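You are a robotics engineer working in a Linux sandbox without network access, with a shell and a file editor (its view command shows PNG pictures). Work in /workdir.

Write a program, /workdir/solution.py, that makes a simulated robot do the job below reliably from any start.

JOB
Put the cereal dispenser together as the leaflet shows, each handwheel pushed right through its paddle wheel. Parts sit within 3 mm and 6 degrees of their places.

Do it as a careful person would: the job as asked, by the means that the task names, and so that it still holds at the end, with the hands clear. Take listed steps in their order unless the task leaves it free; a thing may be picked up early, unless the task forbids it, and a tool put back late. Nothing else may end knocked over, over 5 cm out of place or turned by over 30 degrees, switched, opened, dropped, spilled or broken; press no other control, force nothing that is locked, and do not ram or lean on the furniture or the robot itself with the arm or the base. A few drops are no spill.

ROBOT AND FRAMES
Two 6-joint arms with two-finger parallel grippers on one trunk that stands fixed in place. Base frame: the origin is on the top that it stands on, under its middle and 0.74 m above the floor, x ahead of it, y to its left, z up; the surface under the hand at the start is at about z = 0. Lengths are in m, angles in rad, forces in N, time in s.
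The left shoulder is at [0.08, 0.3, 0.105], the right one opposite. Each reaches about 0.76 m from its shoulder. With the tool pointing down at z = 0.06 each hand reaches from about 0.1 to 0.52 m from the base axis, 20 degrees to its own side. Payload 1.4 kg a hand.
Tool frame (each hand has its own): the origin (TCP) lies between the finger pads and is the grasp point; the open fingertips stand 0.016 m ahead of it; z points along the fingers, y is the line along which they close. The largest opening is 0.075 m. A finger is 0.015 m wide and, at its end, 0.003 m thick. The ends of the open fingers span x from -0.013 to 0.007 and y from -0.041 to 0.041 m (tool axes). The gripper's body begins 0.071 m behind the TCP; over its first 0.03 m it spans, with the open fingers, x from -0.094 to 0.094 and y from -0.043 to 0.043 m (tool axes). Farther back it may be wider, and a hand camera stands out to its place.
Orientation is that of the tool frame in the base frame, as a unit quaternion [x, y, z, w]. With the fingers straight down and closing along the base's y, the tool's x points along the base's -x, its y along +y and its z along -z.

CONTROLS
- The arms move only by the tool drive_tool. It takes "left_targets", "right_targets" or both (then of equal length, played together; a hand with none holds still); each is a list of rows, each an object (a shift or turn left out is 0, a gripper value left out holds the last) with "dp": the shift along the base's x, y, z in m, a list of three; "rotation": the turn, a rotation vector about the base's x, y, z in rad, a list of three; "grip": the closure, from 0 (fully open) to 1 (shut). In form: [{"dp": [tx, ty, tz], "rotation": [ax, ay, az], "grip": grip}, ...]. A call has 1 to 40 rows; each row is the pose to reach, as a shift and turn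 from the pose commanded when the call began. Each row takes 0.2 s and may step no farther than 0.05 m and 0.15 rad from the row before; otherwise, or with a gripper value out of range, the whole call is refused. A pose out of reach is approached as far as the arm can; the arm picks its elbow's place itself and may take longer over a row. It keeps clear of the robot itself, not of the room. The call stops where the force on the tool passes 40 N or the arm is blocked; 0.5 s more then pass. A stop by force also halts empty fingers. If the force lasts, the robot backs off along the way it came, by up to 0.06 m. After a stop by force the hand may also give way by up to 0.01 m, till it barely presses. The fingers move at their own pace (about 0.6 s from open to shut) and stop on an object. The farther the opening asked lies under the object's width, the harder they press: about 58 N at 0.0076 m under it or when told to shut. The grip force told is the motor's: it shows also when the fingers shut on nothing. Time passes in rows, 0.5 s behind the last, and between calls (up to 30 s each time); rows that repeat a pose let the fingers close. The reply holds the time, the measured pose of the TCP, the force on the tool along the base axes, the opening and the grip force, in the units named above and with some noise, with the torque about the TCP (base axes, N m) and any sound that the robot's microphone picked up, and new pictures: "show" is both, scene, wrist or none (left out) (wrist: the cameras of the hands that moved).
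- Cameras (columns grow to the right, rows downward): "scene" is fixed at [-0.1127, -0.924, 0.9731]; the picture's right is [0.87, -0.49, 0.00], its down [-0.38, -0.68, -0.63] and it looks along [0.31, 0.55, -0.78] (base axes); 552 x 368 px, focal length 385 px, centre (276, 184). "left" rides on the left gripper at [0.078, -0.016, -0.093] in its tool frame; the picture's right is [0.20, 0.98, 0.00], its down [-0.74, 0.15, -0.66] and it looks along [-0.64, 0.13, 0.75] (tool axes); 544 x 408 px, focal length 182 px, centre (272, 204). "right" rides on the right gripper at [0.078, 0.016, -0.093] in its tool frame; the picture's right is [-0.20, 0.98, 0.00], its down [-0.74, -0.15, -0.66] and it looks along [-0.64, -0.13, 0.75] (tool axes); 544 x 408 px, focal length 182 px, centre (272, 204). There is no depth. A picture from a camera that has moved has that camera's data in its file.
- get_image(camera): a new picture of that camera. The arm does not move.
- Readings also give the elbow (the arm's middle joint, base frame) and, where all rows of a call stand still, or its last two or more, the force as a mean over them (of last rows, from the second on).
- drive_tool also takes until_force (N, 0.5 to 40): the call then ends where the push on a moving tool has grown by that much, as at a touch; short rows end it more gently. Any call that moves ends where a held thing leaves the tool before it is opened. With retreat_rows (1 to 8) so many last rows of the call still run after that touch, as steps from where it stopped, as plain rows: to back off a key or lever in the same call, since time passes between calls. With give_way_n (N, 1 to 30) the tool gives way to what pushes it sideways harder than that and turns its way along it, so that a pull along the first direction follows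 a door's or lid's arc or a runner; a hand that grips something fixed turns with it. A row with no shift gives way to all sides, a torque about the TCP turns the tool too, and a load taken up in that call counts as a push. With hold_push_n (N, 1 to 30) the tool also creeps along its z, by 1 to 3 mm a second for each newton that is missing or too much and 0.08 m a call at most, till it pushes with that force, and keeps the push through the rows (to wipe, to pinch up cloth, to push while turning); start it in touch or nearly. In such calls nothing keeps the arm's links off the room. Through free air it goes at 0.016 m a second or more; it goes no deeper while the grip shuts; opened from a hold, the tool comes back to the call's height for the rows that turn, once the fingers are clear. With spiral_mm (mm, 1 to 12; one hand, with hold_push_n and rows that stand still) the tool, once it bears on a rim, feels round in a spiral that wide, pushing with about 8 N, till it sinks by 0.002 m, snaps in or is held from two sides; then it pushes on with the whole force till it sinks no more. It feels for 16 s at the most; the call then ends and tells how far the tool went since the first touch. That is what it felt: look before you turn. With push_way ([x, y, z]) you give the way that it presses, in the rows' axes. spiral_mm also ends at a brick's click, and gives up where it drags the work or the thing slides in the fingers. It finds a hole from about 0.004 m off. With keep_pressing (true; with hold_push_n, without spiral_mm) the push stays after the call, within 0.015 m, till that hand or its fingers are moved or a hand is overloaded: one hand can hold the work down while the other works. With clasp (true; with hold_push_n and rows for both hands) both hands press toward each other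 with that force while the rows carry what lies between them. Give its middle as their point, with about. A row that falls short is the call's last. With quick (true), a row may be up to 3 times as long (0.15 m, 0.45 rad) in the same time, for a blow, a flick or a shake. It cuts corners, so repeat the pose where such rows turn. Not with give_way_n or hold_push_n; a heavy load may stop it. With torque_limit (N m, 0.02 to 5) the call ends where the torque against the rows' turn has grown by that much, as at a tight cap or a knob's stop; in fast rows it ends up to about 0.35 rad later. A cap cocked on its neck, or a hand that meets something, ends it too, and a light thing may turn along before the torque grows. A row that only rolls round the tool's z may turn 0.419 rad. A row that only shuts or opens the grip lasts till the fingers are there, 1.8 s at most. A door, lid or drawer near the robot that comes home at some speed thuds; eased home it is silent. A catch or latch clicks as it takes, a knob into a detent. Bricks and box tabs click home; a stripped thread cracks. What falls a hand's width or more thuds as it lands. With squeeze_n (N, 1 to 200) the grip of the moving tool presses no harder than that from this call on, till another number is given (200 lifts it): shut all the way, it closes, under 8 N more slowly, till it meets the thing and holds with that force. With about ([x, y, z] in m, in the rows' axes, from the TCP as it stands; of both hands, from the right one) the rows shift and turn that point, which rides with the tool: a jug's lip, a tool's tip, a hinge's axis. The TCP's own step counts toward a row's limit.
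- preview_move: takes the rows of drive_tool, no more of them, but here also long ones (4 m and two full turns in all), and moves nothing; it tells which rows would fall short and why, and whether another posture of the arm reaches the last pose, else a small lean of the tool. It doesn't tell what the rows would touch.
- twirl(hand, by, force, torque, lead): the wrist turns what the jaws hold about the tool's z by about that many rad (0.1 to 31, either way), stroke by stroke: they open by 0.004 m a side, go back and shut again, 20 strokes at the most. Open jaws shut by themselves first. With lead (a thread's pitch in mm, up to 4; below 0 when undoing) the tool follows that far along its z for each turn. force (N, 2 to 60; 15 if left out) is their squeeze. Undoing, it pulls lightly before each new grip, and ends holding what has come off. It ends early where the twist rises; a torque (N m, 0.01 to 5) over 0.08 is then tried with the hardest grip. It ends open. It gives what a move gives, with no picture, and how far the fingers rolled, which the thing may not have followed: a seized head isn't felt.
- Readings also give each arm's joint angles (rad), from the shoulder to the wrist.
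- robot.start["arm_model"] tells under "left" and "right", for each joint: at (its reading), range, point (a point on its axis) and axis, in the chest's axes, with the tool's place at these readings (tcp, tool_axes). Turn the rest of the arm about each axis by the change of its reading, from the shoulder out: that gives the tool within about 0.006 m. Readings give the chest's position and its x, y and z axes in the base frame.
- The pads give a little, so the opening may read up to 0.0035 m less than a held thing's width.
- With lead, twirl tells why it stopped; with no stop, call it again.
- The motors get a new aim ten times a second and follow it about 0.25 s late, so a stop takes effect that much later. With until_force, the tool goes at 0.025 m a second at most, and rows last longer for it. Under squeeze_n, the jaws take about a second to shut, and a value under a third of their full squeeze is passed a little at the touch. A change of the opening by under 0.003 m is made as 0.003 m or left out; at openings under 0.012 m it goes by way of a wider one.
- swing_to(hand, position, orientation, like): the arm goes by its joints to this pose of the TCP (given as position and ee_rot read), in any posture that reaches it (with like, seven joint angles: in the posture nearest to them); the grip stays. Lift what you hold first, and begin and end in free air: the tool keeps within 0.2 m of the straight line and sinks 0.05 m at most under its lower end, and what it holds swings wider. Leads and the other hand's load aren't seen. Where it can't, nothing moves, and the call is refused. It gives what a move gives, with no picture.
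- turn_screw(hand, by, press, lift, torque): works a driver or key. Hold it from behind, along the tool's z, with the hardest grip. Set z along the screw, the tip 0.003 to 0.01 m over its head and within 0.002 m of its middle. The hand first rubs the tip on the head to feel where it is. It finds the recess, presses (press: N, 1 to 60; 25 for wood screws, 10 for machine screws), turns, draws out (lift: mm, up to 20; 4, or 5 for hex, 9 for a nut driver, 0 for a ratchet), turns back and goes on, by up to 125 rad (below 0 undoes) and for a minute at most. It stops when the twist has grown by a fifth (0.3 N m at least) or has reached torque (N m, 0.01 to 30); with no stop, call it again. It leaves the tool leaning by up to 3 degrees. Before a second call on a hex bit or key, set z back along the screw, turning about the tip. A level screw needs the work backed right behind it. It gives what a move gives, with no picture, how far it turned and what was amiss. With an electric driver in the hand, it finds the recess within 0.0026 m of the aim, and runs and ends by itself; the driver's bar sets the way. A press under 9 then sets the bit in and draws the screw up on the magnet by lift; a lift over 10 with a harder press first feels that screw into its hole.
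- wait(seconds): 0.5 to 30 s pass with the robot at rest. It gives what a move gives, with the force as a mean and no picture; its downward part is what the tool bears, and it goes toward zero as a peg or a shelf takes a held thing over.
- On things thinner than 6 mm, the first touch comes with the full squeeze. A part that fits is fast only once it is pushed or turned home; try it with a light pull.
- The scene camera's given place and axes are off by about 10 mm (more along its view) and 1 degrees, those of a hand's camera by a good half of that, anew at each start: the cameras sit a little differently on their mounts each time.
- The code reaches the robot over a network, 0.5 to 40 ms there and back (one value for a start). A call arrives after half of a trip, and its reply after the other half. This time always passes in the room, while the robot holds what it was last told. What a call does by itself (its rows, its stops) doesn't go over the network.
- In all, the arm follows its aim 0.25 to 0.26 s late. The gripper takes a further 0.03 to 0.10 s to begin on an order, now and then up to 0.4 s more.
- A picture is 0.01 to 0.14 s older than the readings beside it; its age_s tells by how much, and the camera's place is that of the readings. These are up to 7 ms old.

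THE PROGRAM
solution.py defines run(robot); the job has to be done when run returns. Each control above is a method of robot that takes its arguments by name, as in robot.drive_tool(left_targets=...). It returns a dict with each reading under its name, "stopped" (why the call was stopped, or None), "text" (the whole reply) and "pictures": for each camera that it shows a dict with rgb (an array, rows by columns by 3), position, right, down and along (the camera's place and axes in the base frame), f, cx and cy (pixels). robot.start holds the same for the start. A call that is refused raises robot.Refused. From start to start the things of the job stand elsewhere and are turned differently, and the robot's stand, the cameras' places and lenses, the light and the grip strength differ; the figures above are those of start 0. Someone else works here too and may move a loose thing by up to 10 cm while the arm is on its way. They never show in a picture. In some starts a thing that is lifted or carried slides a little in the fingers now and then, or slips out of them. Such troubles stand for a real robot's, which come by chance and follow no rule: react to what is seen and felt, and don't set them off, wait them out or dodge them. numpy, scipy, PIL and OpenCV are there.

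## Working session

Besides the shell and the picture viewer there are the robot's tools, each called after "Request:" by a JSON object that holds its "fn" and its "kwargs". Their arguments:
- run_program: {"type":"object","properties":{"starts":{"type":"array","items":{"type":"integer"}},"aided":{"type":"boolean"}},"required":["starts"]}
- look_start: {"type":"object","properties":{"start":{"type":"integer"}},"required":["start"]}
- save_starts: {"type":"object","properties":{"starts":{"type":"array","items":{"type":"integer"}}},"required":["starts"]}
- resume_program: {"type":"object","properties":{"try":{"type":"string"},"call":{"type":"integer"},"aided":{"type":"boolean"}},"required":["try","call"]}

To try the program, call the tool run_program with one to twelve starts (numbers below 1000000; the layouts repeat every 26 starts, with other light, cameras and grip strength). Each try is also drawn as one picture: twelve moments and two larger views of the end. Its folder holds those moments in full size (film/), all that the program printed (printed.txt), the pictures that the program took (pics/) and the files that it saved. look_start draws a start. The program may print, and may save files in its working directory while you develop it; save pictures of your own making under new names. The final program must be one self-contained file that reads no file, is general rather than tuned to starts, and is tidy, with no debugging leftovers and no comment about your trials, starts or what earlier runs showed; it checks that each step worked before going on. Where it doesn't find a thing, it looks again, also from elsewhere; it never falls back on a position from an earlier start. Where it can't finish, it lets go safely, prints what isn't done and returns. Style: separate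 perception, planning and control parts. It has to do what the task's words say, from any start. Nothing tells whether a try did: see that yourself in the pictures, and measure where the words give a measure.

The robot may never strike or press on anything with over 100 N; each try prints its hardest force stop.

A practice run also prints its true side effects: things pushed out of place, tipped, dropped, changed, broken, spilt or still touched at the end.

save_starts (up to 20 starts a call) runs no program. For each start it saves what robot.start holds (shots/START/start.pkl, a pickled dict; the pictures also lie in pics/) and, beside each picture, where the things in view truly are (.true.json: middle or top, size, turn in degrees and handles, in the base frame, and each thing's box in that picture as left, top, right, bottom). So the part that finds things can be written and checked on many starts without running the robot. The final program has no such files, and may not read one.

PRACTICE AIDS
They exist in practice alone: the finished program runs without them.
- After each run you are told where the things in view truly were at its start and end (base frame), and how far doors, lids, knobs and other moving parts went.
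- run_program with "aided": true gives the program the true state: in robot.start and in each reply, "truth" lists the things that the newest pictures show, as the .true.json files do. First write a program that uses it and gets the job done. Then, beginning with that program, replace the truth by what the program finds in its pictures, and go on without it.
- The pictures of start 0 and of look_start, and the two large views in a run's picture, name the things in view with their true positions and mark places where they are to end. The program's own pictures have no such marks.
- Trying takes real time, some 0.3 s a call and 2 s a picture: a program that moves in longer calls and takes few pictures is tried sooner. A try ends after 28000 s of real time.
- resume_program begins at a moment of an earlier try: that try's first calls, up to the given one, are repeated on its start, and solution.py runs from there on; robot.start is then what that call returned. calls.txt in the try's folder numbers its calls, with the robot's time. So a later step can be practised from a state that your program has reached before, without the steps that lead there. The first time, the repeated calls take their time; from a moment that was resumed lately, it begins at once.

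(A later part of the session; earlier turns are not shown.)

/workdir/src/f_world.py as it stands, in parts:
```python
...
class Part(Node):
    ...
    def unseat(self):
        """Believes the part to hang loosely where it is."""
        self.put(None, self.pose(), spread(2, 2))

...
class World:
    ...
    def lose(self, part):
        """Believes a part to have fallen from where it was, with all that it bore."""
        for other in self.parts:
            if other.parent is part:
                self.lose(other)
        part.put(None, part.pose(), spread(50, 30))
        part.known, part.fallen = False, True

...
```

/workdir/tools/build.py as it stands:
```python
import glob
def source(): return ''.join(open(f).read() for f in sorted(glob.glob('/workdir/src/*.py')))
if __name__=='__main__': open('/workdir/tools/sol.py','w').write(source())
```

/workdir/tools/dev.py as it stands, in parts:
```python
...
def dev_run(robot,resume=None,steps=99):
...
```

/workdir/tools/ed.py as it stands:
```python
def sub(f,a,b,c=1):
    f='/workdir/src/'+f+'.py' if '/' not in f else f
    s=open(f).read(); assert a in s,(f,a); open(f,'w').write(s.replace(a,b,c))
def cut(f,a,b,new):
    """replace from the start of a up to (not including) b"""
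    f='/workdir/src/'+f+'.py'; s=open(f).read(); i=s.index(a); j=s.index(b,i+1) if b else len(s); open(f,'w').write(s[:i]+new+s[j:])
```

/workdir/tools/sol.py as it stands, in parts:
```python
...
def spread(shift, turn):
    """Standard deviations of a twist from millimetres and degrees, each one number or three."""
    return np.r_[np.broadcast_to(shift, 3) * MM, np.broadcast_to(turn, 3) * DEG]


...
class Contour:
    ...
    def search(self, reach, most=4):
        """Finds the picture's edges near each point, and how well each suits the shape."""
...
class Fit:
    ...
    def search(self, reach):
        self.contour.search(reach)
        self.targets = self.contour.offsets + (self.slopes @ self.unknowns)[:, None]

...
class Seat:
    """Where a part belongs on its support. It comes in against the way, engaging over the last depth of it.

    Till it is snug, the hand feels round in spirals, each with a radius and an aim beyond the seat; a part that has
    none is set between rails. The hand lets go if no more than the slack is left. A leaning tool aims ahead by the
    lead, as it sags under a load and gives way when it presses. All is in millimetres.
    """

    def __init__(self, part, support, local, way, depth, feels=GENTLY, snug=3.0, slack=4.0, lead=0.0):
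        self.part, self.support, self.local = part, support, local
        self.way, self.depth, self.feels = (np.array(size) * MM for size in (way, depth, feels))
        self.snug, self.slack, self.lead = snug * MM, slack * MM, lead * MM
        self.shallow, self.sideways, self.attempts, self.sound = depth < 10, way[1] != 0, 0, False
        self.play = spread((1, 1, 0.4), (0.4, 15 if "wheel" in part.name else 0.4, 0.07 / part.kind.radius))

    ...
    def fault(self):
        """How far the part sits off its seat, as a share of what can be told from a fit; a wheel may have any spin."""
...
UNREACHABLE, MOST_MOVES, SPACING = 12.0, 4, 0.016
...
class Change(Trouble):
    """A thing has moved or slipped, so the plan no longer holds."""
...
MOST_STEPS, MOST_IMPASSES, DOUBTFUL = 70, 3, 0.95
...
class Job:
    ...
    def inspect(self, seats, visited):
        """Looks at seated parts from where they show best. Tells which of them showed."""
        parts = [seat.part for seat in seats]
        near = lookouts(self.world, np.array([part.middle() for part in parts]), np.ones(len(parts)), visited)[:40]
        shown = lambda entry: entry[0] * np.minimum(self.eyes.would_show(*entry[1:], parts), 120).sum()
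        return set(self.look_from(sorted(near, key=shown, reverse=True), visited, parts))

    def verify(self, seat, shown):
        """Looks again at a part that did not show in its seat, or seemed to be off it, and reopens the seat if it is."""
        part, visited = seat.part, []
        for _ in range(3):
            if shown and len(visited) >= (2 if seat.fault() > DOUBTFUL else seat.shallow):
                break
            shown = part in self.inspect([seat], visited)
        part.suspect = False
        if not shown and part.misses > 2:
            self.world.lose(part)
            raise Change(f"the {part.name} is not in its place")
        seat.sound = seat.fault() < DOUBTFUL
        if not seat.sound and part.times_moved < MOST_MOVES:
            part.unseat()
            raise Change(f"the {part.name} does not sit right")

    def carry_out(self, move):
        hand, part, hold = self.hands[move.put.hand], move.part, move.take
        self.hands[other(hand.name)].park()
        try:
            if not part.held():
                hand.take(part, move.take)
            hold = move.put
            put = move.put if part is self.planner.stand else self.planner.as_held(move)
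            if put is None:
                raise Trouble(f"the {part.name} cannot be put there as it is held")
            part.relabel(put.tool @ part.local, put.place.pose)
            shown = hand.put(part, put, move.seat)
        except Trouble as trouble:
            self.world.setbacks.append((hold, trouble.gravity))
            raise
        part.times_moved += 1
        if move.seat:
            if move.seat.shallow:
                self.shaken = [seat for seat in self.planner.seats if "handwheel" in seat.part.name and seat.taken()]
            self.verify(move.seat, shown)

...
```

```bash
cd /workdir; export OMP_NUM_THREADS=1 OPENBLAS_NUM_THREADS=1; RAW=1 COLS=2 python3 tools/relook.py 058_start309 118,120 4 fit >/dev/null; cp view/a.png view/b.png;  COLS=2 python3 tools/relook.py 058_start309 118,120 4 fit; python3 -c "
import cv2,numpy as np
a=cv2.imread('view/a.png');b=cv2.imread('view/b.png');cv2.imwrite('view/a.png',np.vstack([b,a]))"; cat src/e_fit.py
```

```text
118 br 0.74/249 grli 0.61/246 orli 0.70/58 ch 0.61/146 orha 0.54/77 pawh 0.53/246 st 0.56/648 tr 0.72/136
120 br 0.71/79 orli 0.64/98 ch 0.38/24 pawh 0.56/117 st 0.50/360 tr 0.58/172


# ======================================================================================
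# Perception: pictures and the fitting of shapes to their edges
# ======================================================================================

class View:
    """A picture with its lens, how well each pixel matches each of the parts' colours, and its edges."""

    MARGIN = 64

    def __init__(self, picture):
        self.rgb = np.asarray(picture["rgb"], np.float32)
        self.f, self.centre = picture["f"], np.array([picture["cx"], picture["cy"]]) - 0.5
        self.size = np.array(self.rgb.shape[1::-1])
        axes = np.c_[picture["right"], picture["down"], picture["along"]]
        self.told_pose = frame(picture["position"], Rotation.from_matrix(axes).as_matrix())
        self.image = cv2.GaussianBlur(self.rgb, (0, 0), 0.6)
        self.logs = np.log(cv2.GaussianBlur(self.rgb, (0, 0), 0.9) + 8)
        self.colours = self.match_colours()
        self.cover_with(np.full(self.rgb.shape[:2], 9.0, np.float32))

    def cover_with(self, depths):
        """Takes the depth of the robot in each pixel; its own gripper is at zero."""
        self.cover, self.free = depths, (depths > 0).astype(np.float32)
        self.fields = {}

    def match_colours(self):
        r, g, b = cv2.split(self.logs)
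        blue, light = b - r, (r + g + b) / 3
        top = ((blue > 0.15) & (blue < 0.65) & (g > r) & (g < b + 0.03) & (light > 4.2))[::3, ::3]
        top_blue, top_light = (float(np.median(m[::3, ::3][top])) for m in (blue, light)) if top.sum() > 300 else (0.35, 4.9)
        vivid = ramp(r - np.minimum(g, b), 0.45, 0.75)
        yellowish = ramp((g - b) / np.maximum(r - b, 0.1), 0.2, 0.4)
        neutral = ramp(blue / top_blue, 0.75, 0.45) * ramp(np.maximum(r, g) - b, 0.4, 0.25)
        grey = ramp(np.maximum(np.maximum(r, g), b) - np.minimum(np.minimum(r, g), b), 0.5, 0.35)
        return {"red": vivid * (1 - yellowish),
                "orange": np.maximum(ramp(r - b, 0.7, 1.0), ramp(r - g, 0.24, 0.36) * ramp(r - b, 0.4, 0.55)) * yellowish,
                "green": ramp(g - np.maximum(r, b), 0.15, 0.35),
                "black": ramp(light - top_light, -0.45, -0.75) * grey,
                "finger": ramp(light - top_light, 0.0, -0.5) * grey,
                "white": neutral * ramp(light - top_light, -0.75, -0.35),
                "steel": neutral,
                "haze": ramp(blue / top_blue, 0.95, 0.7) * ramp(light - top_light, -0.6, -0.3) * grey}

    def field(self, colour):
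        """A padded, blurred map of edge directions (as doubled angles) and of the slope of a colour."""
        if "edges" not in self.fields:
            dx, dy = (cv2.Sobel(self.logs, cv2.CV_32F, *d, scale=0.125) for d in ((1, 0), (0, 1)))
            xx, xy, yy = (cv2.transform(m, np.ones((1, 3))) for m in (dx * dx, dx * dy, dy * dy))
            self.fields["edges"] = [m / (xx + yy + 2.5e-4) * self.free for m in (xx - yy, 2 * xy)]
        if colour not in self.fields:
            slopes = [cv2.Sobel(self.colours[colour], cv2.CV_32F, *d, scale=-0.6) * self.free for d in ((1, 0), (0, 1))]
            stack = cv2.GaussianBlur(cv2.merge(self.fields["edges"] + slopes), (0, 0), 1.4)
            self.fields[colour] = cv2.copyMakeBorder(stack, *[self.MARGIN] * 4, cv2.BORDER_CONSTANT)
        return self.fields[colour]

    def pixels(self, points):
        return self.f * points[..., :2] / np.maximum(points[..., 2:], 1e-3) + self.centre

    def rays(self, pixels):
        slopes = (np.asarray(pixels, float) - self.centre) / self.f
        return np.concatenate([slopes, np.ones_like(slopes[..., :1])], -1)

    @staticmethod
    def sample(image, pixels):
        grid = pixels.astype(np.float32).reshape(len(pixels), -1, 2)
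        values = cv2.remap(image, grid, None, cv2.INTER_LINEAR, borderMode=cv2.BORDER_REPLICATE)
        return values if pixels.ndim == 3 else values[:, 0]

    def shows(self, points):
        pixels = self.pixels(points)
        inside = (points[:, 2] > 0.02) & np.all((pixels > 2) & (pixels < self.size - 3), axis=1)
        columns, rows = np.round(pixels[inside]).astype(int).T
        inside[inside] = points[inside, 2] < self.cover[rows, columns]
        return inside

    def paint(self, image, triangles, value):
        """Fills triangles that are given in the camera's axes."""
        for corners in self.pixels(triangles[triangles[..., 2].min(1) > 0.01]):
            cv2.fillConvexPoly(image, np.round(corners).astype(np.int32), value)


class Screen:
    """Tells which points, in the camera's axes, lie behind a shape. A clear one veils other things from within, too."""

    def __init__(self, shape, pose, own=False):
        corners = carry(pose, shape.triangles)
        crossed = np.cross(corners[:, [1, 2, 0]], corners[:, [2, 0, 1]])
        volume = np.einsum("ij,ij->i", crossed[:, 0], corners[:, 0])
        facing = (np.abs(volume) if shape.clear and not own else -volume) > 1e-12
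        self.weights = (crossed[facing] / volume[facing, None, None]).transpose(1, 2, 0).astype(np.float32)
        self.middle = corners.reshape(-1, 3).mean(0)
        self.radius = norm(corners.reshape(-1, 3) - self.middle).max()

    def hides(self, points, slack=0.7 * MM):
        hidden, distance = np.zeros(len(points), bool), norm(points)
        near = (points @ self.middle / distance) ** 2 > self.middle @ self.middle - self.radius ** 2
        if near.any() and self.weights.size:
            a, b, c = (points[near] * (1 - slack / distance[near, None])).astype(np.float32) @ self.weights
            hidden[near] = np.any((np.minimum(np.minimum(a, b), c) >= 0) & (a + b + c > 1), axis=1)
        return hidden


class Contour:
    """Points along the edges of a shape that the camera should see, with the edges found near them."""

    SPACING = 3.0

    def __init__(self, view, shape, pose, screens, most=260):
        self.view, self.shape = view, shape
        a, b = carry(pose, shape.edges[:, 0]), carry(pose, shape.edges[:, 1])
        left, right = (shape.edges[:, k] @ pose[:3, :3].T for k in (2, 3))
        facing = np.stack([np.sum(n * (a + b), 1) for n in (left, right)])
        outline = facing.prod(0) < 0
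        wanted = (outline | ((facing.min(0) < 0) & ~shape.outline_only)) & (np.maximum(a[:, 2], b[:, 2]) > 0.02)
        ends = [np.clip(view.pixels(p), -150, view.size + 150) for p in (a, b)]
        length = norm(ends[0] - ends[1]) * wanted
        spacing = max(self.SPACING, length.sum() / (2.5 * most))
        steps = np.where(length > 0.25 * spacing, np.maximum(np.round(length / spacing), 1), 0).astype(int)
        edge = np.repeat(np.arange(len(a)), steps)
        share = (np.arange(len(edge)) - np.repeat(np.cumsum(steps) - steps, steps) + 0.5) / steps[edge]
        points = a[edge] + share[:, None] * (b - a)[edge]
        own = Screen(shape, pose, own=True)
        unhidden = ~own.hides(points)
        keep = unhidden & view.shows(points)
        plane = np.cross(a, b)
        plane *= np.where(np.sum(plane * (left + right), 1) < 0, -1, 1)[:, None]
        normals = unit(plane[edge, :2])
        both = left + right
        crest = unit(np.where(outline[:, None], plane, both))
        bevels = shape.bevels[:len(a)]
        rounding = bevels[:, None] * (crest - both / np.maximum(1 + np.sum(left * right, 1), 0.3)[:, None])
        step_out = np.c_[normals, np.zeros(len(edge))] * points[:, 2:] / view.f
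        for screen in screens:
            keep[keep] = ~(screen.hides(points[keep]) | screen.hides((points + 2 * step_out)[keep], 3 * MM))
        self.share_seen = keep.sum() / max(unhidden.sum(), 1)
        self.edge, self.points, self.normals = edge[keep], (points + rounding[edge])[keep], normals[keep]
        self.outline, self.directions = outline[self.edge], unit(shape.edges[self.edge, 1] - shape.edges[self.edge, 0])
        self.outer = self.outline & ~own.hides((points + 1.5 * step_out)[keep] * 50)
        vague = (bevels * ~outline)[self.edge] * view.f / self.points[:, 2]
        self.length = np.minimum(length / np.maximum(steps, 1) / self.SPACING, 1.5)[self.edge] / (1 + (vague / 2) ** 2)
        self.pixels = view.pixels(self.points)

    def slopes(self, normals=None):
        """How far each point moves across its edge, in pixels, for a twist in the camera's axes."""
        normals, depth = self.normals if normals is None else normals, self.points[:, 2:]
        along = np.c_[normals, -np.sum(normals * self.points[:, :2], 1) / depth[:, 0]] * self.view.f / depth
        return np.c_[along, np.cross(self.points, along)]

    def likeness(self, shifts):
        """A rough measure of how well the contour suits the picture at each of these shifts."""
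        rows = slice(None, None, max(1, len(self.points) // 80))
        field, (nx, ny) = self.view.field(self.shape.colour), self.normals[rows].T
        spots = np.round(self.pixels[rows]).astype(int) + self.view.MARGIN
        index = (spots @ [1, field.shape[1]])[:, None] + shifts @ [1, field.shape[1]]
        wanted = np.c_[nx * nx - ny * ny, 2 * nx * ny, self.normals[rows] * self.outer[rows, None]]
        total = (field.reshape(-1, 4)[index] @ wanted[:, :, None].astype(np.float32))[..., 0].mean(0)
        return total * self.length.sum()

    def search(self, reach, most=4):
        """Finds the picture's edges near each point, and how well each suits the shape."""
        view, count = self.view, len(self.points)
        offsets = np.arange(-reach - 1.5, reach + 1.6, 0.5)
        grid = self.pixels[:, None] + offsets[:, None] * self.normals[:, None]
        tangent = self.normals[:, None, ::-1] * [1, -1]
        profile = sum(view.sample(view.image, grid + k * tangent) for k in (-1, 0, 1)) / 3
        order = np.arange(count)
        together = (self.edge[:, None] == self.edge) & (np.abs(order[:, None] - order) <= (4 if self.shape.clear else 1))
        pooled = together.sum(1)
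        profile = ((together / pooled[:, None]).astype(np.float32) @ profile.reshape(count, -1)).reshape(profile.shape)
        change, third = profile[:, 2:] - profile[:, :-2], np.full(3, 1 / 3, np.float32)
        strength = np.sqrt(np.maximum(2 * change ** 2 @ third - (change @ third) ** 2, 0))
        floor = (0.9 + 0.006 * profile[:, 2:-2] @ third) * (0.4 + 1.3 / np.sqrt(pooled))[:, None]
        mid, before, after = strength[:, 1:-1], strength[:, :-2], strength[:, 2:]
        ratio = mid / floor
        merit = np.where((mid > before) & (mid >= after), ramp(ratio, 0.6, 1.2) * ratio / (ratio + 1.5), 0)
        place = offsets[2:-2] + 0.25 * (before - after) / np.minimum(before - 2 * mid + after, -1e-6)
        spots, out = grid[:, 2:-2], 1.6 * self.normals[:, None]
        merit *= view.sample(view.free, spots + out) * view.sample(view.free, spots - out)
        colours = np.array(self.shape.edge_colours)[self.edge]
        for colour in set(colours) & set(view.colours):
            rows = colours == colour
            inner, outer = (view.sample(view.colours[colour], (spots + k * out)[rows]) for k in (-1, 1))
            border = self.outer if colour == self.shape.colour else self.outline
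            suits = np.where(border[rows, None], inner * (1 - 0.7 * outer), 0.6 * np.maximum(inner, outer))
            least = {"steel": 0.35, "black": 0.3, "haze": 0.7}.get(colour, 0.1)
            merit[rows] *= least + (1 - least) * suits
        best = np.argsort(-merit, 1)[:, :most]
        self.offsets, self.merits = np.take_along_axis(place, best, 1), np.take_along_axis(merit, best, 1)

    def found(self):
        """For each point, the merit of the edge that lies right on it."""
        return np.max(self.merits * np.exp(-0.5 * (self.offsets / 0.9) ** 2), 1)


def shift_grid(reach, most=12):
    steps = np.unique(np.round(np.linspace(-reach, reach, 2 * int(min(reach / 1.5, most)) + 1))).astype(int)
    return np.stack(np.meshgrid(steps, steps), -1).reshape(-1, 2)


class Fit:
    """Brings a shape's edges onto the picture's.

    The shape is expected at a pose in the camera's axes, and off it by a twist with the covariance
    doubt. That twist is root @ unknowns, the unknowns being standard normal beforehand.
    """

    def __init__(self, view, shape, expected, doubt, screens, aligned=False):
        self.view, self.shape, self.expected, self.screens = view, shape, expected, screens
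        self.root = np.linalg.cholesky(doubt)
        self.unknowns, self.information, self.scatter = np.zeros(6), np.eye(6), np.eye(6)
        self.support = self.size = self.evidence = 0.0
        self.proofs, self.unproven = np.zeros(3), np.zeros(3, bool)
        if self.trace():
            self.slide(aligned)
        if self.trace() and self.blur() > 1.2:
            self.explore()
        for reach, widths in ((4, (1.5, 1.0)), (3, (0.8, 0.6, 0.6))):
            if self.trace():
                self.search(reach)
                self.unknowns = self.climb(self.unknowns[None], widths)[0][0]
        if self.trace():
            self.judge()

    def judge(self):
        """Rates the result. One of the shape's axes is unproven if the edges that run across it are not found."""
        self.contour.search(2, 2)
        found, lengths = self.contour.found(), self.contour.length
        self.size = lengths.sum()
        self.support = found @ lengths / self.size
        self.evidence = self.size * (self.support - 0.15) - 0.5 * self.unknowns @ self.unknowns
        across = (1 - self.contour.directions ** 2) * lengths[:, None]
        self.proofs = (found - 0.15) @ across
        self.unproven = (across.sum(0) >= 10) & (found @ across < 0.4 * self.support * across.sum(0))

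    def likelihood(self):
        """What the picture alone tells of the twist, as an information matrix and vector."""
        back = np.linalg.inv(self.root)
        return back.T @ (self.information - np.eye(6)) @ back, back.T @ self.information @ self.unknowns

    def trace(self):
        self.pose = nudged(self.expected, self.root @ self.unknowns)
        self.contour = Contour(self.view, self.shape, self.pose, self.screens)
        self.twists = adjoint(self.pose) @ self.root
        self.slopes = self.contour.slopes() @ self.twists
        return len(self.slopes) > 5

    def blur(self):
        """How far, in pixels, the edges may still be from where they are traced."""
        return np.percentile(norm(self.slopes @ self.scatter), 80)

    def search(self, reach):
        self.contour.search(reach)
        self.targets = self.contour.offsets + (self.slopes @ self.unknowns)[:, None]

    def slide(self, aligned):
        """Where the whole contour may lie far off, first finds the shift that suits it."""
        count = len(self.slopes)
        drift = np.array([self.contour.slopes(np.tile(n, (count, 1))).mean(0) for n in np.eye(2)]) @ self.twists
        covariance = drift @ drift.T + 4 * np.eye(2)
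        reach = min(3 * np.sqrt(np.linalg.eigvalsh(covariance)[-1]), self.view.MARGIN - 1)
        if reach > 13:
            shifts, weights = shift_grid(3 if aligned else reach, 22), np.linalg.inv(covariance)
            best = shifts[np.argmax(self.contour.likeness(shifts) - 0.5 * np.sum(shifts @ weights * shifts, 1))]
            self.unknowns = drift.T @ weights @ best
            self.scatter = np.linalg.cholesky(np.eye(6) - drift.T @ weights @ drift)

    def weigh(self, tries, width, rows=slice(None)):
        misses = self.targets[rows] - (tries @ self.slopes[rows].T)[..., None]
        return self.contour.merits[rows] * np.exp(-0.5 * (misses / width) ** 2)

    def climb(self, tries, widths):
        for width in widths:
            weights = self.weigh(tries, width)
            weight = weights.max(2) * self.contour.length / max(width, 1.0) ** 2
            targets = self.targets[np.arange(len(self.targets)), weights.argmax(2)]
            weighted = self.slopes.T * weight[:, None]
            information = weighted @ self.slopes + np.eye(6)
            tries = np.linalg.solve(information, weighted @ targets[..., None])[..., 0]
        self.information = information[0]
        return tries, self.weigh(tries, widths[-1]).max(2) @ self.contour.length - 0.5 * np.sum(tries ** 2, 1)

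    def explore(self, draws=500, kept=12):
        blur = self.blur()
        self.search(int(np.clip(2.8 * blur, 4, 30)))
        tries = self.unknowns + np.random.default_rng(0).normal(size=(draws, 6)) @ self.scatter.T
        tries[0] = self.unknowns
        width, rows = float(np.clip(blur / 2.5, 1.2, 4)), slice(None, None, max(1, len(self.slopes) // 70))
        scores = self.weigh(tries, width, rows).max(2) @ self.contour.length[rows]
        scores[0] = np.inf
        tries, scores = self.climb(tries[np.argsort(-scores)[:kept]], np.geomspace(width, 0.8, 6))
        self.unknowns = tries[np.argmax(scores)]
```

View /workdir/view/a.png

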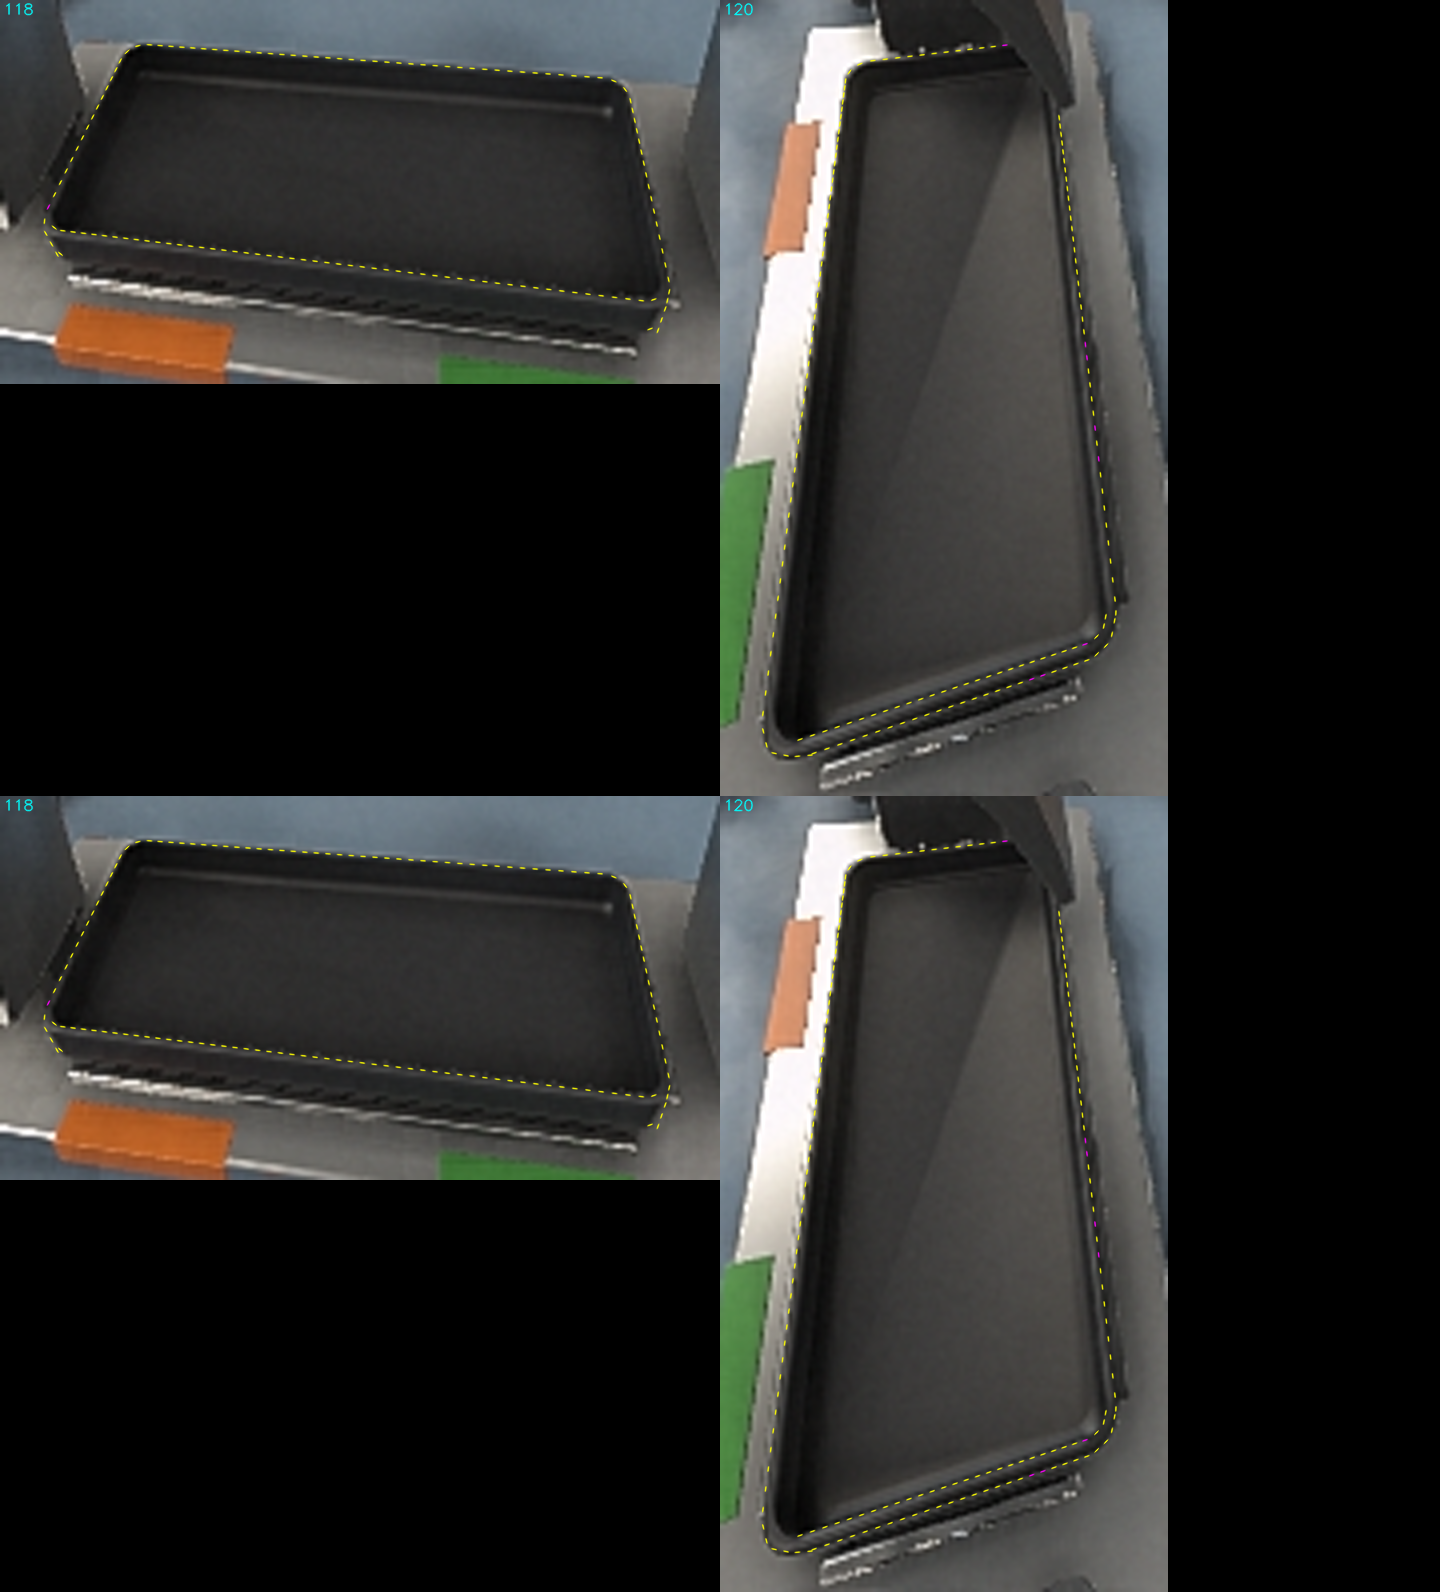

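```bash
cd /workdir; cat > tools/trs.py <<'E'
import glob,re,sys
for pre in sys.argv[1:]:
  for d in sorted(glob.glob('/workdir/runs/%s*'%pre)):
    try: L=open(d+'/log.txt').read().split('\n')
    except: continue
    cur=None
    for i,l in enumerate(L):
        if 'MOVE' in l: cur=[] if 'tray' in l and 'seat' in l else None; post=l
        if cur is None: continue
        if 'misfit@0' in l and ' look ' in L[i-1]:
            v=[float(x) for x in re.findall(r'-?\d+\.\d*',l.split('@0')[1])]
            g=[k for k in L[i-3:i] if 'glide err' in k and 'grip' not in L[i-3]]
            cur.append('%s%.1f/%.1f'%('' if any('grip' in k for k in L[i-12:i] if '-> 1' in k) and len(cur) else 'N',v[1],v[5]))
        if ('DONE' in l or 'TROUBLE' in l) and cur is not None:
            t=re.search(r'T \[(.*?)\].*tilt (\d+)',l); 
            print(d.split('/')[-1][:3],d[-3:],post.split()[4][0],' '.join(cur),'|','TROUBLE' if 'TROUBLE' in l else '',re.sub(r'\s+',' ',t.group(1)) if t else '',t.group(2) if t else ''); cur=None
E
python3 tools/trs.py 049 05 | cut -c1-150
```

```text
053 269 r N3.6/-1.7 0.2/-0.2 0.3/-0.2 |   0. 0. 26. 0
053 270 r N1.9/2.0 0.8/0.2 0.9/-0.1 |  -0. 0. 26. 0
053 271 r N-0.5/2.2 0.5/0.2 0.5/0.0 |   1. 1. 26. 0
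053 284 r N2.1/2.1 0.8/0.5 0.8/0.4 |   1.1 0.9 26.  0
053 285 r N0.4/-1.7 0.7/-0.5 0.8/-0.6 |  -1. 0.1 26.  0
053 286 r N8.4/-2.4 N8.4/-1.6 N4.9/-1.4 0.5/-0.2 5.4/-0.4 0.9/-0.2 |   0. 0. 26. 0
053 287 r N3.2/2.5 -0.1/-0.1 -0.1/0.1 |   1. -0.1 26.  0
053 288 r N2.2/2.3 0.6/0.1 0.5/-0.1 |   1. -0.1 26.  0
057 271 r N0.5/2.6 0.6/0.3 0.6/0.2 |  -0.1 1. 26.  0
057 289 r N0.9/2.6 0.4/0.1 0.3/-0.1 |   1. -0.2 26.  0
057 291 r N4.1/2.5 0.9/0.3 0.9/0.2 |  -0.9 1.1 26.  0
057 292 r N3.0/2.5 0.7/0.3 0.5/0.1 |  -0.1 1. 26.  0
057 293 r N5.9/3.9 N2.8/2.0 0.4/0.1 0.4/-0.2 |  -1. 1. 26. 0
057 294 r N2.9/-1.4 0.5/-0.1 0.4/-0.5 |   1.1 0.9 26.  0
057 298 r N2.8/2.5 0.6/0.4 0.7/0.3 |   0. 0. 26. 0
057 299 r N-0.2/2.5 -0.3/-0.1 4.4/1.2 4.0/1.5 | TROUBLE -0.2 -1. 29.  4
057 299 r N2.1/1.9 0.6/-0.2 0.5/-0.1 |   1. -0.2 26.  0
057 300 r N1.9/-1.4 3.0/-1.1 -0.5/-0.9 |   0. 0. 26. 0
057 301 r N-0.1/2.4 0.5/0.2 0.5/-0.1 |   1. -0.1 26.  0
057 302 r N1.3/-1.4 0.6/-0.1 0.3/-0.1 |   1. 0. 26. 0
057 303 r  | TROUBLE 37. 2.8 86.  33
057 303 r N1.9/2.4 0.5/0.1 0.4/0.2 |  -1.1 0.8 26.  0
058 271 r N-1.1/2.4 0.5/0.2 0.9/-0.4 |   0. 1. 26. 0
058 303 r N3.6/-1.0 1.2/-0.3 0.2/1.0 |   0. 0. 26. 0
058 304 r N2.4/1.9 0.9/0.5 5.7/-0.2 0.4/0.2 |  -0. 0. 26. 0
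058 305 r N-0.8/2.7 0.6/1.2 0.6/1.0 |   1. 0. 26. 0
058 306 r N2.3/2.3 0.6/0.3 0.7/0.3 |   0. 0. 26. 0
058 307 r N3.7/-0.9 0.3/-0.1 0.2/-0.5 |   0.2 1. 26.  0
058 309 r N4.4/2.4 3.1/3.2 3.6/2.9 0.3/-0.0 |  -1. 0.1 29.  4
058 310 r N2.6/2.3 0.5/0.2 0.3/0.5 |   0. 0. 26. 0
058 311 r N2.8/-2.5 0.7/-0.5 0.4/0.6 |   0. 0. 26. 0
058 312 r N5.4/-2.5 N5.8/-2.4 N5.9/-2.4 N5.8/-2.3 | TROUBLE  7. -8. 31. 5
058 312 r N6.2/2.5 N2.8/2.3 1.7/0.5 1.7/0.5 |  -1. 1. 26. 0
058 313 r N5.5/2.5 N5.4/2.4 N2.0/2.0 0.4/0.1 0.0/-1.2 |   0. 0. 26. 0
058 314 r N3.5/2.2 0.5/0.2 0.5/0.2 |   1. -0.2 26.  0
```

```bash
cd /workdir; cat > tools/vfs.py <<'E'
import glob,re,sys
for pre in sys.argv[1:]:
  for d in sorted(glob.glob('/workdir/runs/%s*'%pre)):
    try: L=open(d+'/log.txt').read().split('\n')
    except: continue
    for i,l in enumerate(L):
        if 'verify' in l and ' tr ' not in l:
            j=i+1; out=[]
            while j<len(L) and not any(k in L[j] for k in('DONE','TROUBLE','verify','FINISHED')):
                if ' look ' in L[j]: out.append('L['+' '.join(re.findall(r'!?'+l.split()[3]+r' \S+',L[j]))+']')
                if 'misfit@0' in L[j] and 'look' in L[j-1]: out.append(L[j].split('@0')[1].split('[')[0].strip().replace(' ','/'))
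                j+=1
            n=sum(o[0]=='L' for o in out)
            if float(l.split()[-1])>0.95 or n>1 or 'TROUBLE' in L[j]:
                print(d.split('/')[-1][:3],d[-3:],*l.split()[:1],*l.split()[3:],' '.join(out),'|',re.sub(r'\s+',' ',L[j])[8:130])
E
python3 tools/vfs.py 049 05 | cut -c1-230
```

```text
053 284 562 orha True 1.06 L[orha 0.72/52] L[orha 0.73/47] |  TROUBLE the orange handwheel does not sit right T [ 59. -1.1 305. ] yaw 0 tilt 0 z [0.289, 0.321] bel [ 1. -1. -0.] st [0
053 286 520 orha True 1.84 L[orha 0.72/38] L[orha 0.73/64] |  TROUBLE the orange handwheel does not sit right T [ 60. 2. 305.] yaw 90 tilt 0 z [0.289, 0.321] bel [ 2. -1. -1.] st [0.2
054 286 524 orha True 1.94 L[orha 0.69/38] L[orha 0.73/65] |  TROUBLE the orange handwheel does not sit right T [ 61. 1. 305.] yaw 90 tilt 0 z [0.289, 0.321] bel [ 1. -1. -1.] st [0.2
057 271 542 grli True 0.30 L[grli 0.48/261] 15.8/-1.6 L[grli 0.37/128] 16.1/-1.3 |  TROUBLE the green lid does not sit right T [ 60. 2.2 305. ] yaw 90 tilt 0 z [0.289, 0.321] bel [ 2. 0. -2.] st [0.298, -0
057 271 958 ho False 1.49 L[ho 0.48/216] 4.8/-0.4 L[] L[] L[] L[] L[] L[] L[] L[] L[] 0.9/1.0 L[] 2.3/0.1 |  verify grli True 0.40
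057 300 295 orha True 4.80 L[orha 0.58/76] L[orha 0.53/49] | TROUBLE the orange handwheel does not sit right T [-59. -25.5 157. ] yaw 1 tilt 97 z [0.13, 0.183] bel [ 2. 0. -0.] st [0.
057 303 336 orha True 6.36 L[orha 0.65/69] L[orha 0.61/121] | TROUBLE the orange handwheel does not sit right T [-58. -30.4 156. ] yaw -4 tilt 98 z [0.126, 0.187] bel [-7. 1. 1.] st [0
058 305 365 grha False 0.00 L[!grha 0.01/63] L[!grha 0.02/41] L[!grha 0.18/93] | TROUBLE the green handwheel is not in its place T [ 98.9 -139.6 43. ] yaw 60 tilt 180 z [0.0, 0.085] bel [-39. 129. 115.] 
058 305 433 grha False 0.00 L[!grha 0.01/64] L[!grha 0.02/41] L[!grha 0.14/88] | TROUBLE the green handwheel is not in its place T [ 3.3 -122. 17. ] yaw -25 tilt 90 z [0.0, 0.035] bel [ 58. 111. 141.] st
058 305 492 grha False 0.00 L[!grha 0.02/61] L[!grha 0.02/41] L[!grha 0.11/89] |  TROUBLE the green handwheel is not in its place T [ 60.1 -88. 19. ] yaw 102 tilt 92 z [0.0, 0.038] bel [ 1. 78. 139.] st 
058 305 530 grha False 0.00 L[!grha 0.02/64] L[!grha 0.02/41] L[!grha 0.24/103] |  TROUBLE the green handwheel is not in its place T [ 76.5 -185.4 17. ] yaw 261 tilt 90 z [-0.001, 0.035] bel [-16. 175. 14
```

```bash
cd /workdir; python3 - <<'E'
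exec(open('tools/ed.py').read())
cut('p_job', '    def verify(self', '    def carry_out(', '''    def verify(self, seat, shown):
        """Looks at a seated part from one side after another, and reopens the seat if two views show it to be off."""
        part, visited, good, bad = seat.part, [], 0, 0
        for looks_left in range(4, -1, -1):
            if shown:
                off = seat.fault() > DOUBTFUL
                good, bad = good + (not off), bad + off
            if bad > 1 or good >= seat.views + bad or not looks_left:
                break
            shown = part in self.inspect([seat], visited)
        part.suspect, seat.sound = False, bad <= min(good, 1)
        if not shown and part.misses > 2:
            self.world.lose(part)
            raise Change(f"the {part.name} is not in its place")
        if not seat.sound and part.times_moved < MOST_MOVES:
            part.unseat()
            raise Change(f"the {part.name} does not sit right")

''')
sub('k_plan', "        self.play = spread(", "        self.views = 1 + self.shallow + (not len(feels))\n        self.play = spread(")
sub('k_plan', '''    lead, as it sags under a load and gives way when it presses. All is in millimetres.
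''', '''    lead, as it sags under a load and gives way when it presses. All is in millimetres. The less a seat guides its
    part, the more views it takes to tell that the part sits right.
''')
E
python3 tools/build.py
cat > solution.py <<'E'
exec(open('/workdir/tools/dev.py').read())
def run(robot): dev_run(robot,('058_start305',319),2)
E
grep -n CHECKPOINT runs/058_start305/log.txt | sed -n 10,16p
```

```text
273:262   511 CHECKPOINT 
321:299   587 CHECKPOINT 
338:319   631 CHECKPOINT 
408:372   744 CHECKPOINT 
416:378   761 CHECKPOINT 
433:398   814 CHECKPOINT 
481:442   917 CHECKPOINT 
```

Request:
{"fn": "resume_program", "kwargs": {"try": "058_start305", "call": 319, "aided": true}}

```text
start 305: the program ran to its end; ended at 777 s after 69 calls; force stops 0; side effects: none; picture: runs/059_start305/film.png
truly, at the start (base frame, m): dispenser stand middle [0.218, -0.192, 0.065], turned -88.0 degrees; crumb tray middle [0.272, -0.694, 0.01], turned -27.0 degrees; dispenser bridge middle [0.282, 0.272, 0.006], turned 7.0 degrees; dispenser chute middle [0.2, 0.014, 0.033], turned -97.0 degrees; paddle wheel middle [0.137, 0.1, 0.019], turned -86.0 degrees; orange handwheel middle [0.217, 0.162, 0.017], turned -90.0 degrees; cereal hopper middle [0.364, -0.02, 0.065], turned -81.0 degrees; orange hopper lid middle [0.392, 0.125, 0.016], turned -86.0 degrees; dispenser chute middle [0.248, -0.392, 0.033], turned -82.0 degrees; paddle wheel middle [0.163, -0.395, 0.019], turned -77.0 degrees; green handwheel middle [0.217, -0.562, 0.017], turned -90.0 degrees; cereal hopper middle [0.371, -0.38, 0.065], turned -107.0 degrees; green hopper lid middle [0.356, -0.518, 0.016], turned -79.0 degrees; dispenser leaflet middle [0.585, 0.17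, 0.133], turned -86.0 degrees
truly, at the end (base frame, m): dispenser stand middle [0.301, -0.161, 0.065], turned -92.0 degrees; crumb tray middle [0.301, -0.162, 0.026], turned 88.0 degrees; dispenser bridge middle [0.302, -0.16, 0.116], turned -92.0 degrees; dispenser chute middle [0.304, -0.1, 0.139], turned -91.0 degrees; paddle wheel middle [0.305, -0.1, 0.157], turned -91.0 degrees; orange handwheel middle [0.293, -0.1, 0.157], turned -93.0 degrees; cereal hopper middle [0.304, -0.1, 0.231], turned -91.0 degrees; orange hopper lid middle [0.392, 0.125, 0.016], turned -86.0 degrees; dispenser chute middle [0.3, -0.22, 0.139], turned -92.0 degrees; paddle wheel middle [0.301, -0.22, 0.157], turned -93.0 degrees; green handwheel middle [0.289, -0.219, 0.157], turned -93.0 degrees; cereal hopper middle [0.371, -0.38, 0.065], turned -107.0 degrees; green hopper lid middle [0.356, -0.518, 0.016], turned -79.0 degrees
```

```bash
cd /workdir; X="CHECKPOINT|glide err" W=150 N=45 tools/lg 059_start305 333 366
```

```text
/workdir/runs/059_start305
333 654 look right st 0.53/416 !pawh 0.31/37 grha 0.47/51
335 661 misfit@64 1.8 1.3 [ 0.6 -1.3 -1.3 -0.4 -0. -0.1]
336 663 misfit@64 0.5 0.3 [ 0.1 -0.3 -0.5 -0.1 0.1 0.1]
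337 663 look right !pawh 0.19/28 grha 0.41/51
337 663 misfit@64 0.6 1.1 [-0.4 -1.1 -0.2 0.3 0. 0.4]
338 666 misfit@54 2.4 1.8 [-2. -1.7 -0.2 -0.3 0.1 0.5]
339 666 look right !pawh 0.21/29 grha 0.42/47
339 666 misfit@54 1.6 1.8 [-1.4 -1.8 -0.2 -0.2 0.1 0.3]
340 674 misfit@0 2.0 3.0 [-1.8 -2.9 0.4 -1. 0.4 0.3]
341 678 circle 11 F [-2.7, -0.8, 1.7]
341 678 misfit@0 2.2 2.7 [-2. -2.6 0.7 -1.3 0.4 0.1]
342 682 circle 16 F [-2.3, -0.8, 3.6]
342 682 misfit@0 1.9 2.1 [-1.7 -1.9 1.1 -1.9 0.4 0.1]
343 688 circle 23 F [-5.4, -0.4, 2.1]
344 688 look right !pawh 0.23/48 grha 0.47/39
344 688 misfit@0 2.3 2.5 [-1.6 -2.2 0.1 -2.6 0.6 -0.2]
344 688 misfit@0 2.3 2.5 [-1.6 -2.2 0.1 -2.6 0.6 -0.2]
346 690 grip 47 -> 47.5
346 690 misfit@0 0.0 0.0 [0. 0. 0. 0. 0. 0.]
348 694 grip 9 -> 9.1
351 700 grip 47 -> 47.1
353 703 look right !pawh 0.32/51 grha 0.58/42
353 703 verify grha True 0.25
353 703 DONE green handwheel [-0.2 -0.7 -0.1 0. -0.5 -0.3] T [ 58.4 -10. 157. ] yaw -1 tilt 91 z [0.135, 0.179] bel [ 0. -1. 0.] st [0.301, -0.161]
353 703 MOVE hopper right 1.6 seat [-70. -52. 144. 46. 121. 31.] [ 48. -16. 88. 69. 125. 37.] plan 0s
355 707 look right ho 0.46/343
357 711 look right ho 0.53/402
360 719 grip 0 -> 2.5
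362 721 look right ho 0.54/221
364 726 look scene !pawh 0.40/13
365 726 look right !st 0.37/12 ho 0.60/226
```

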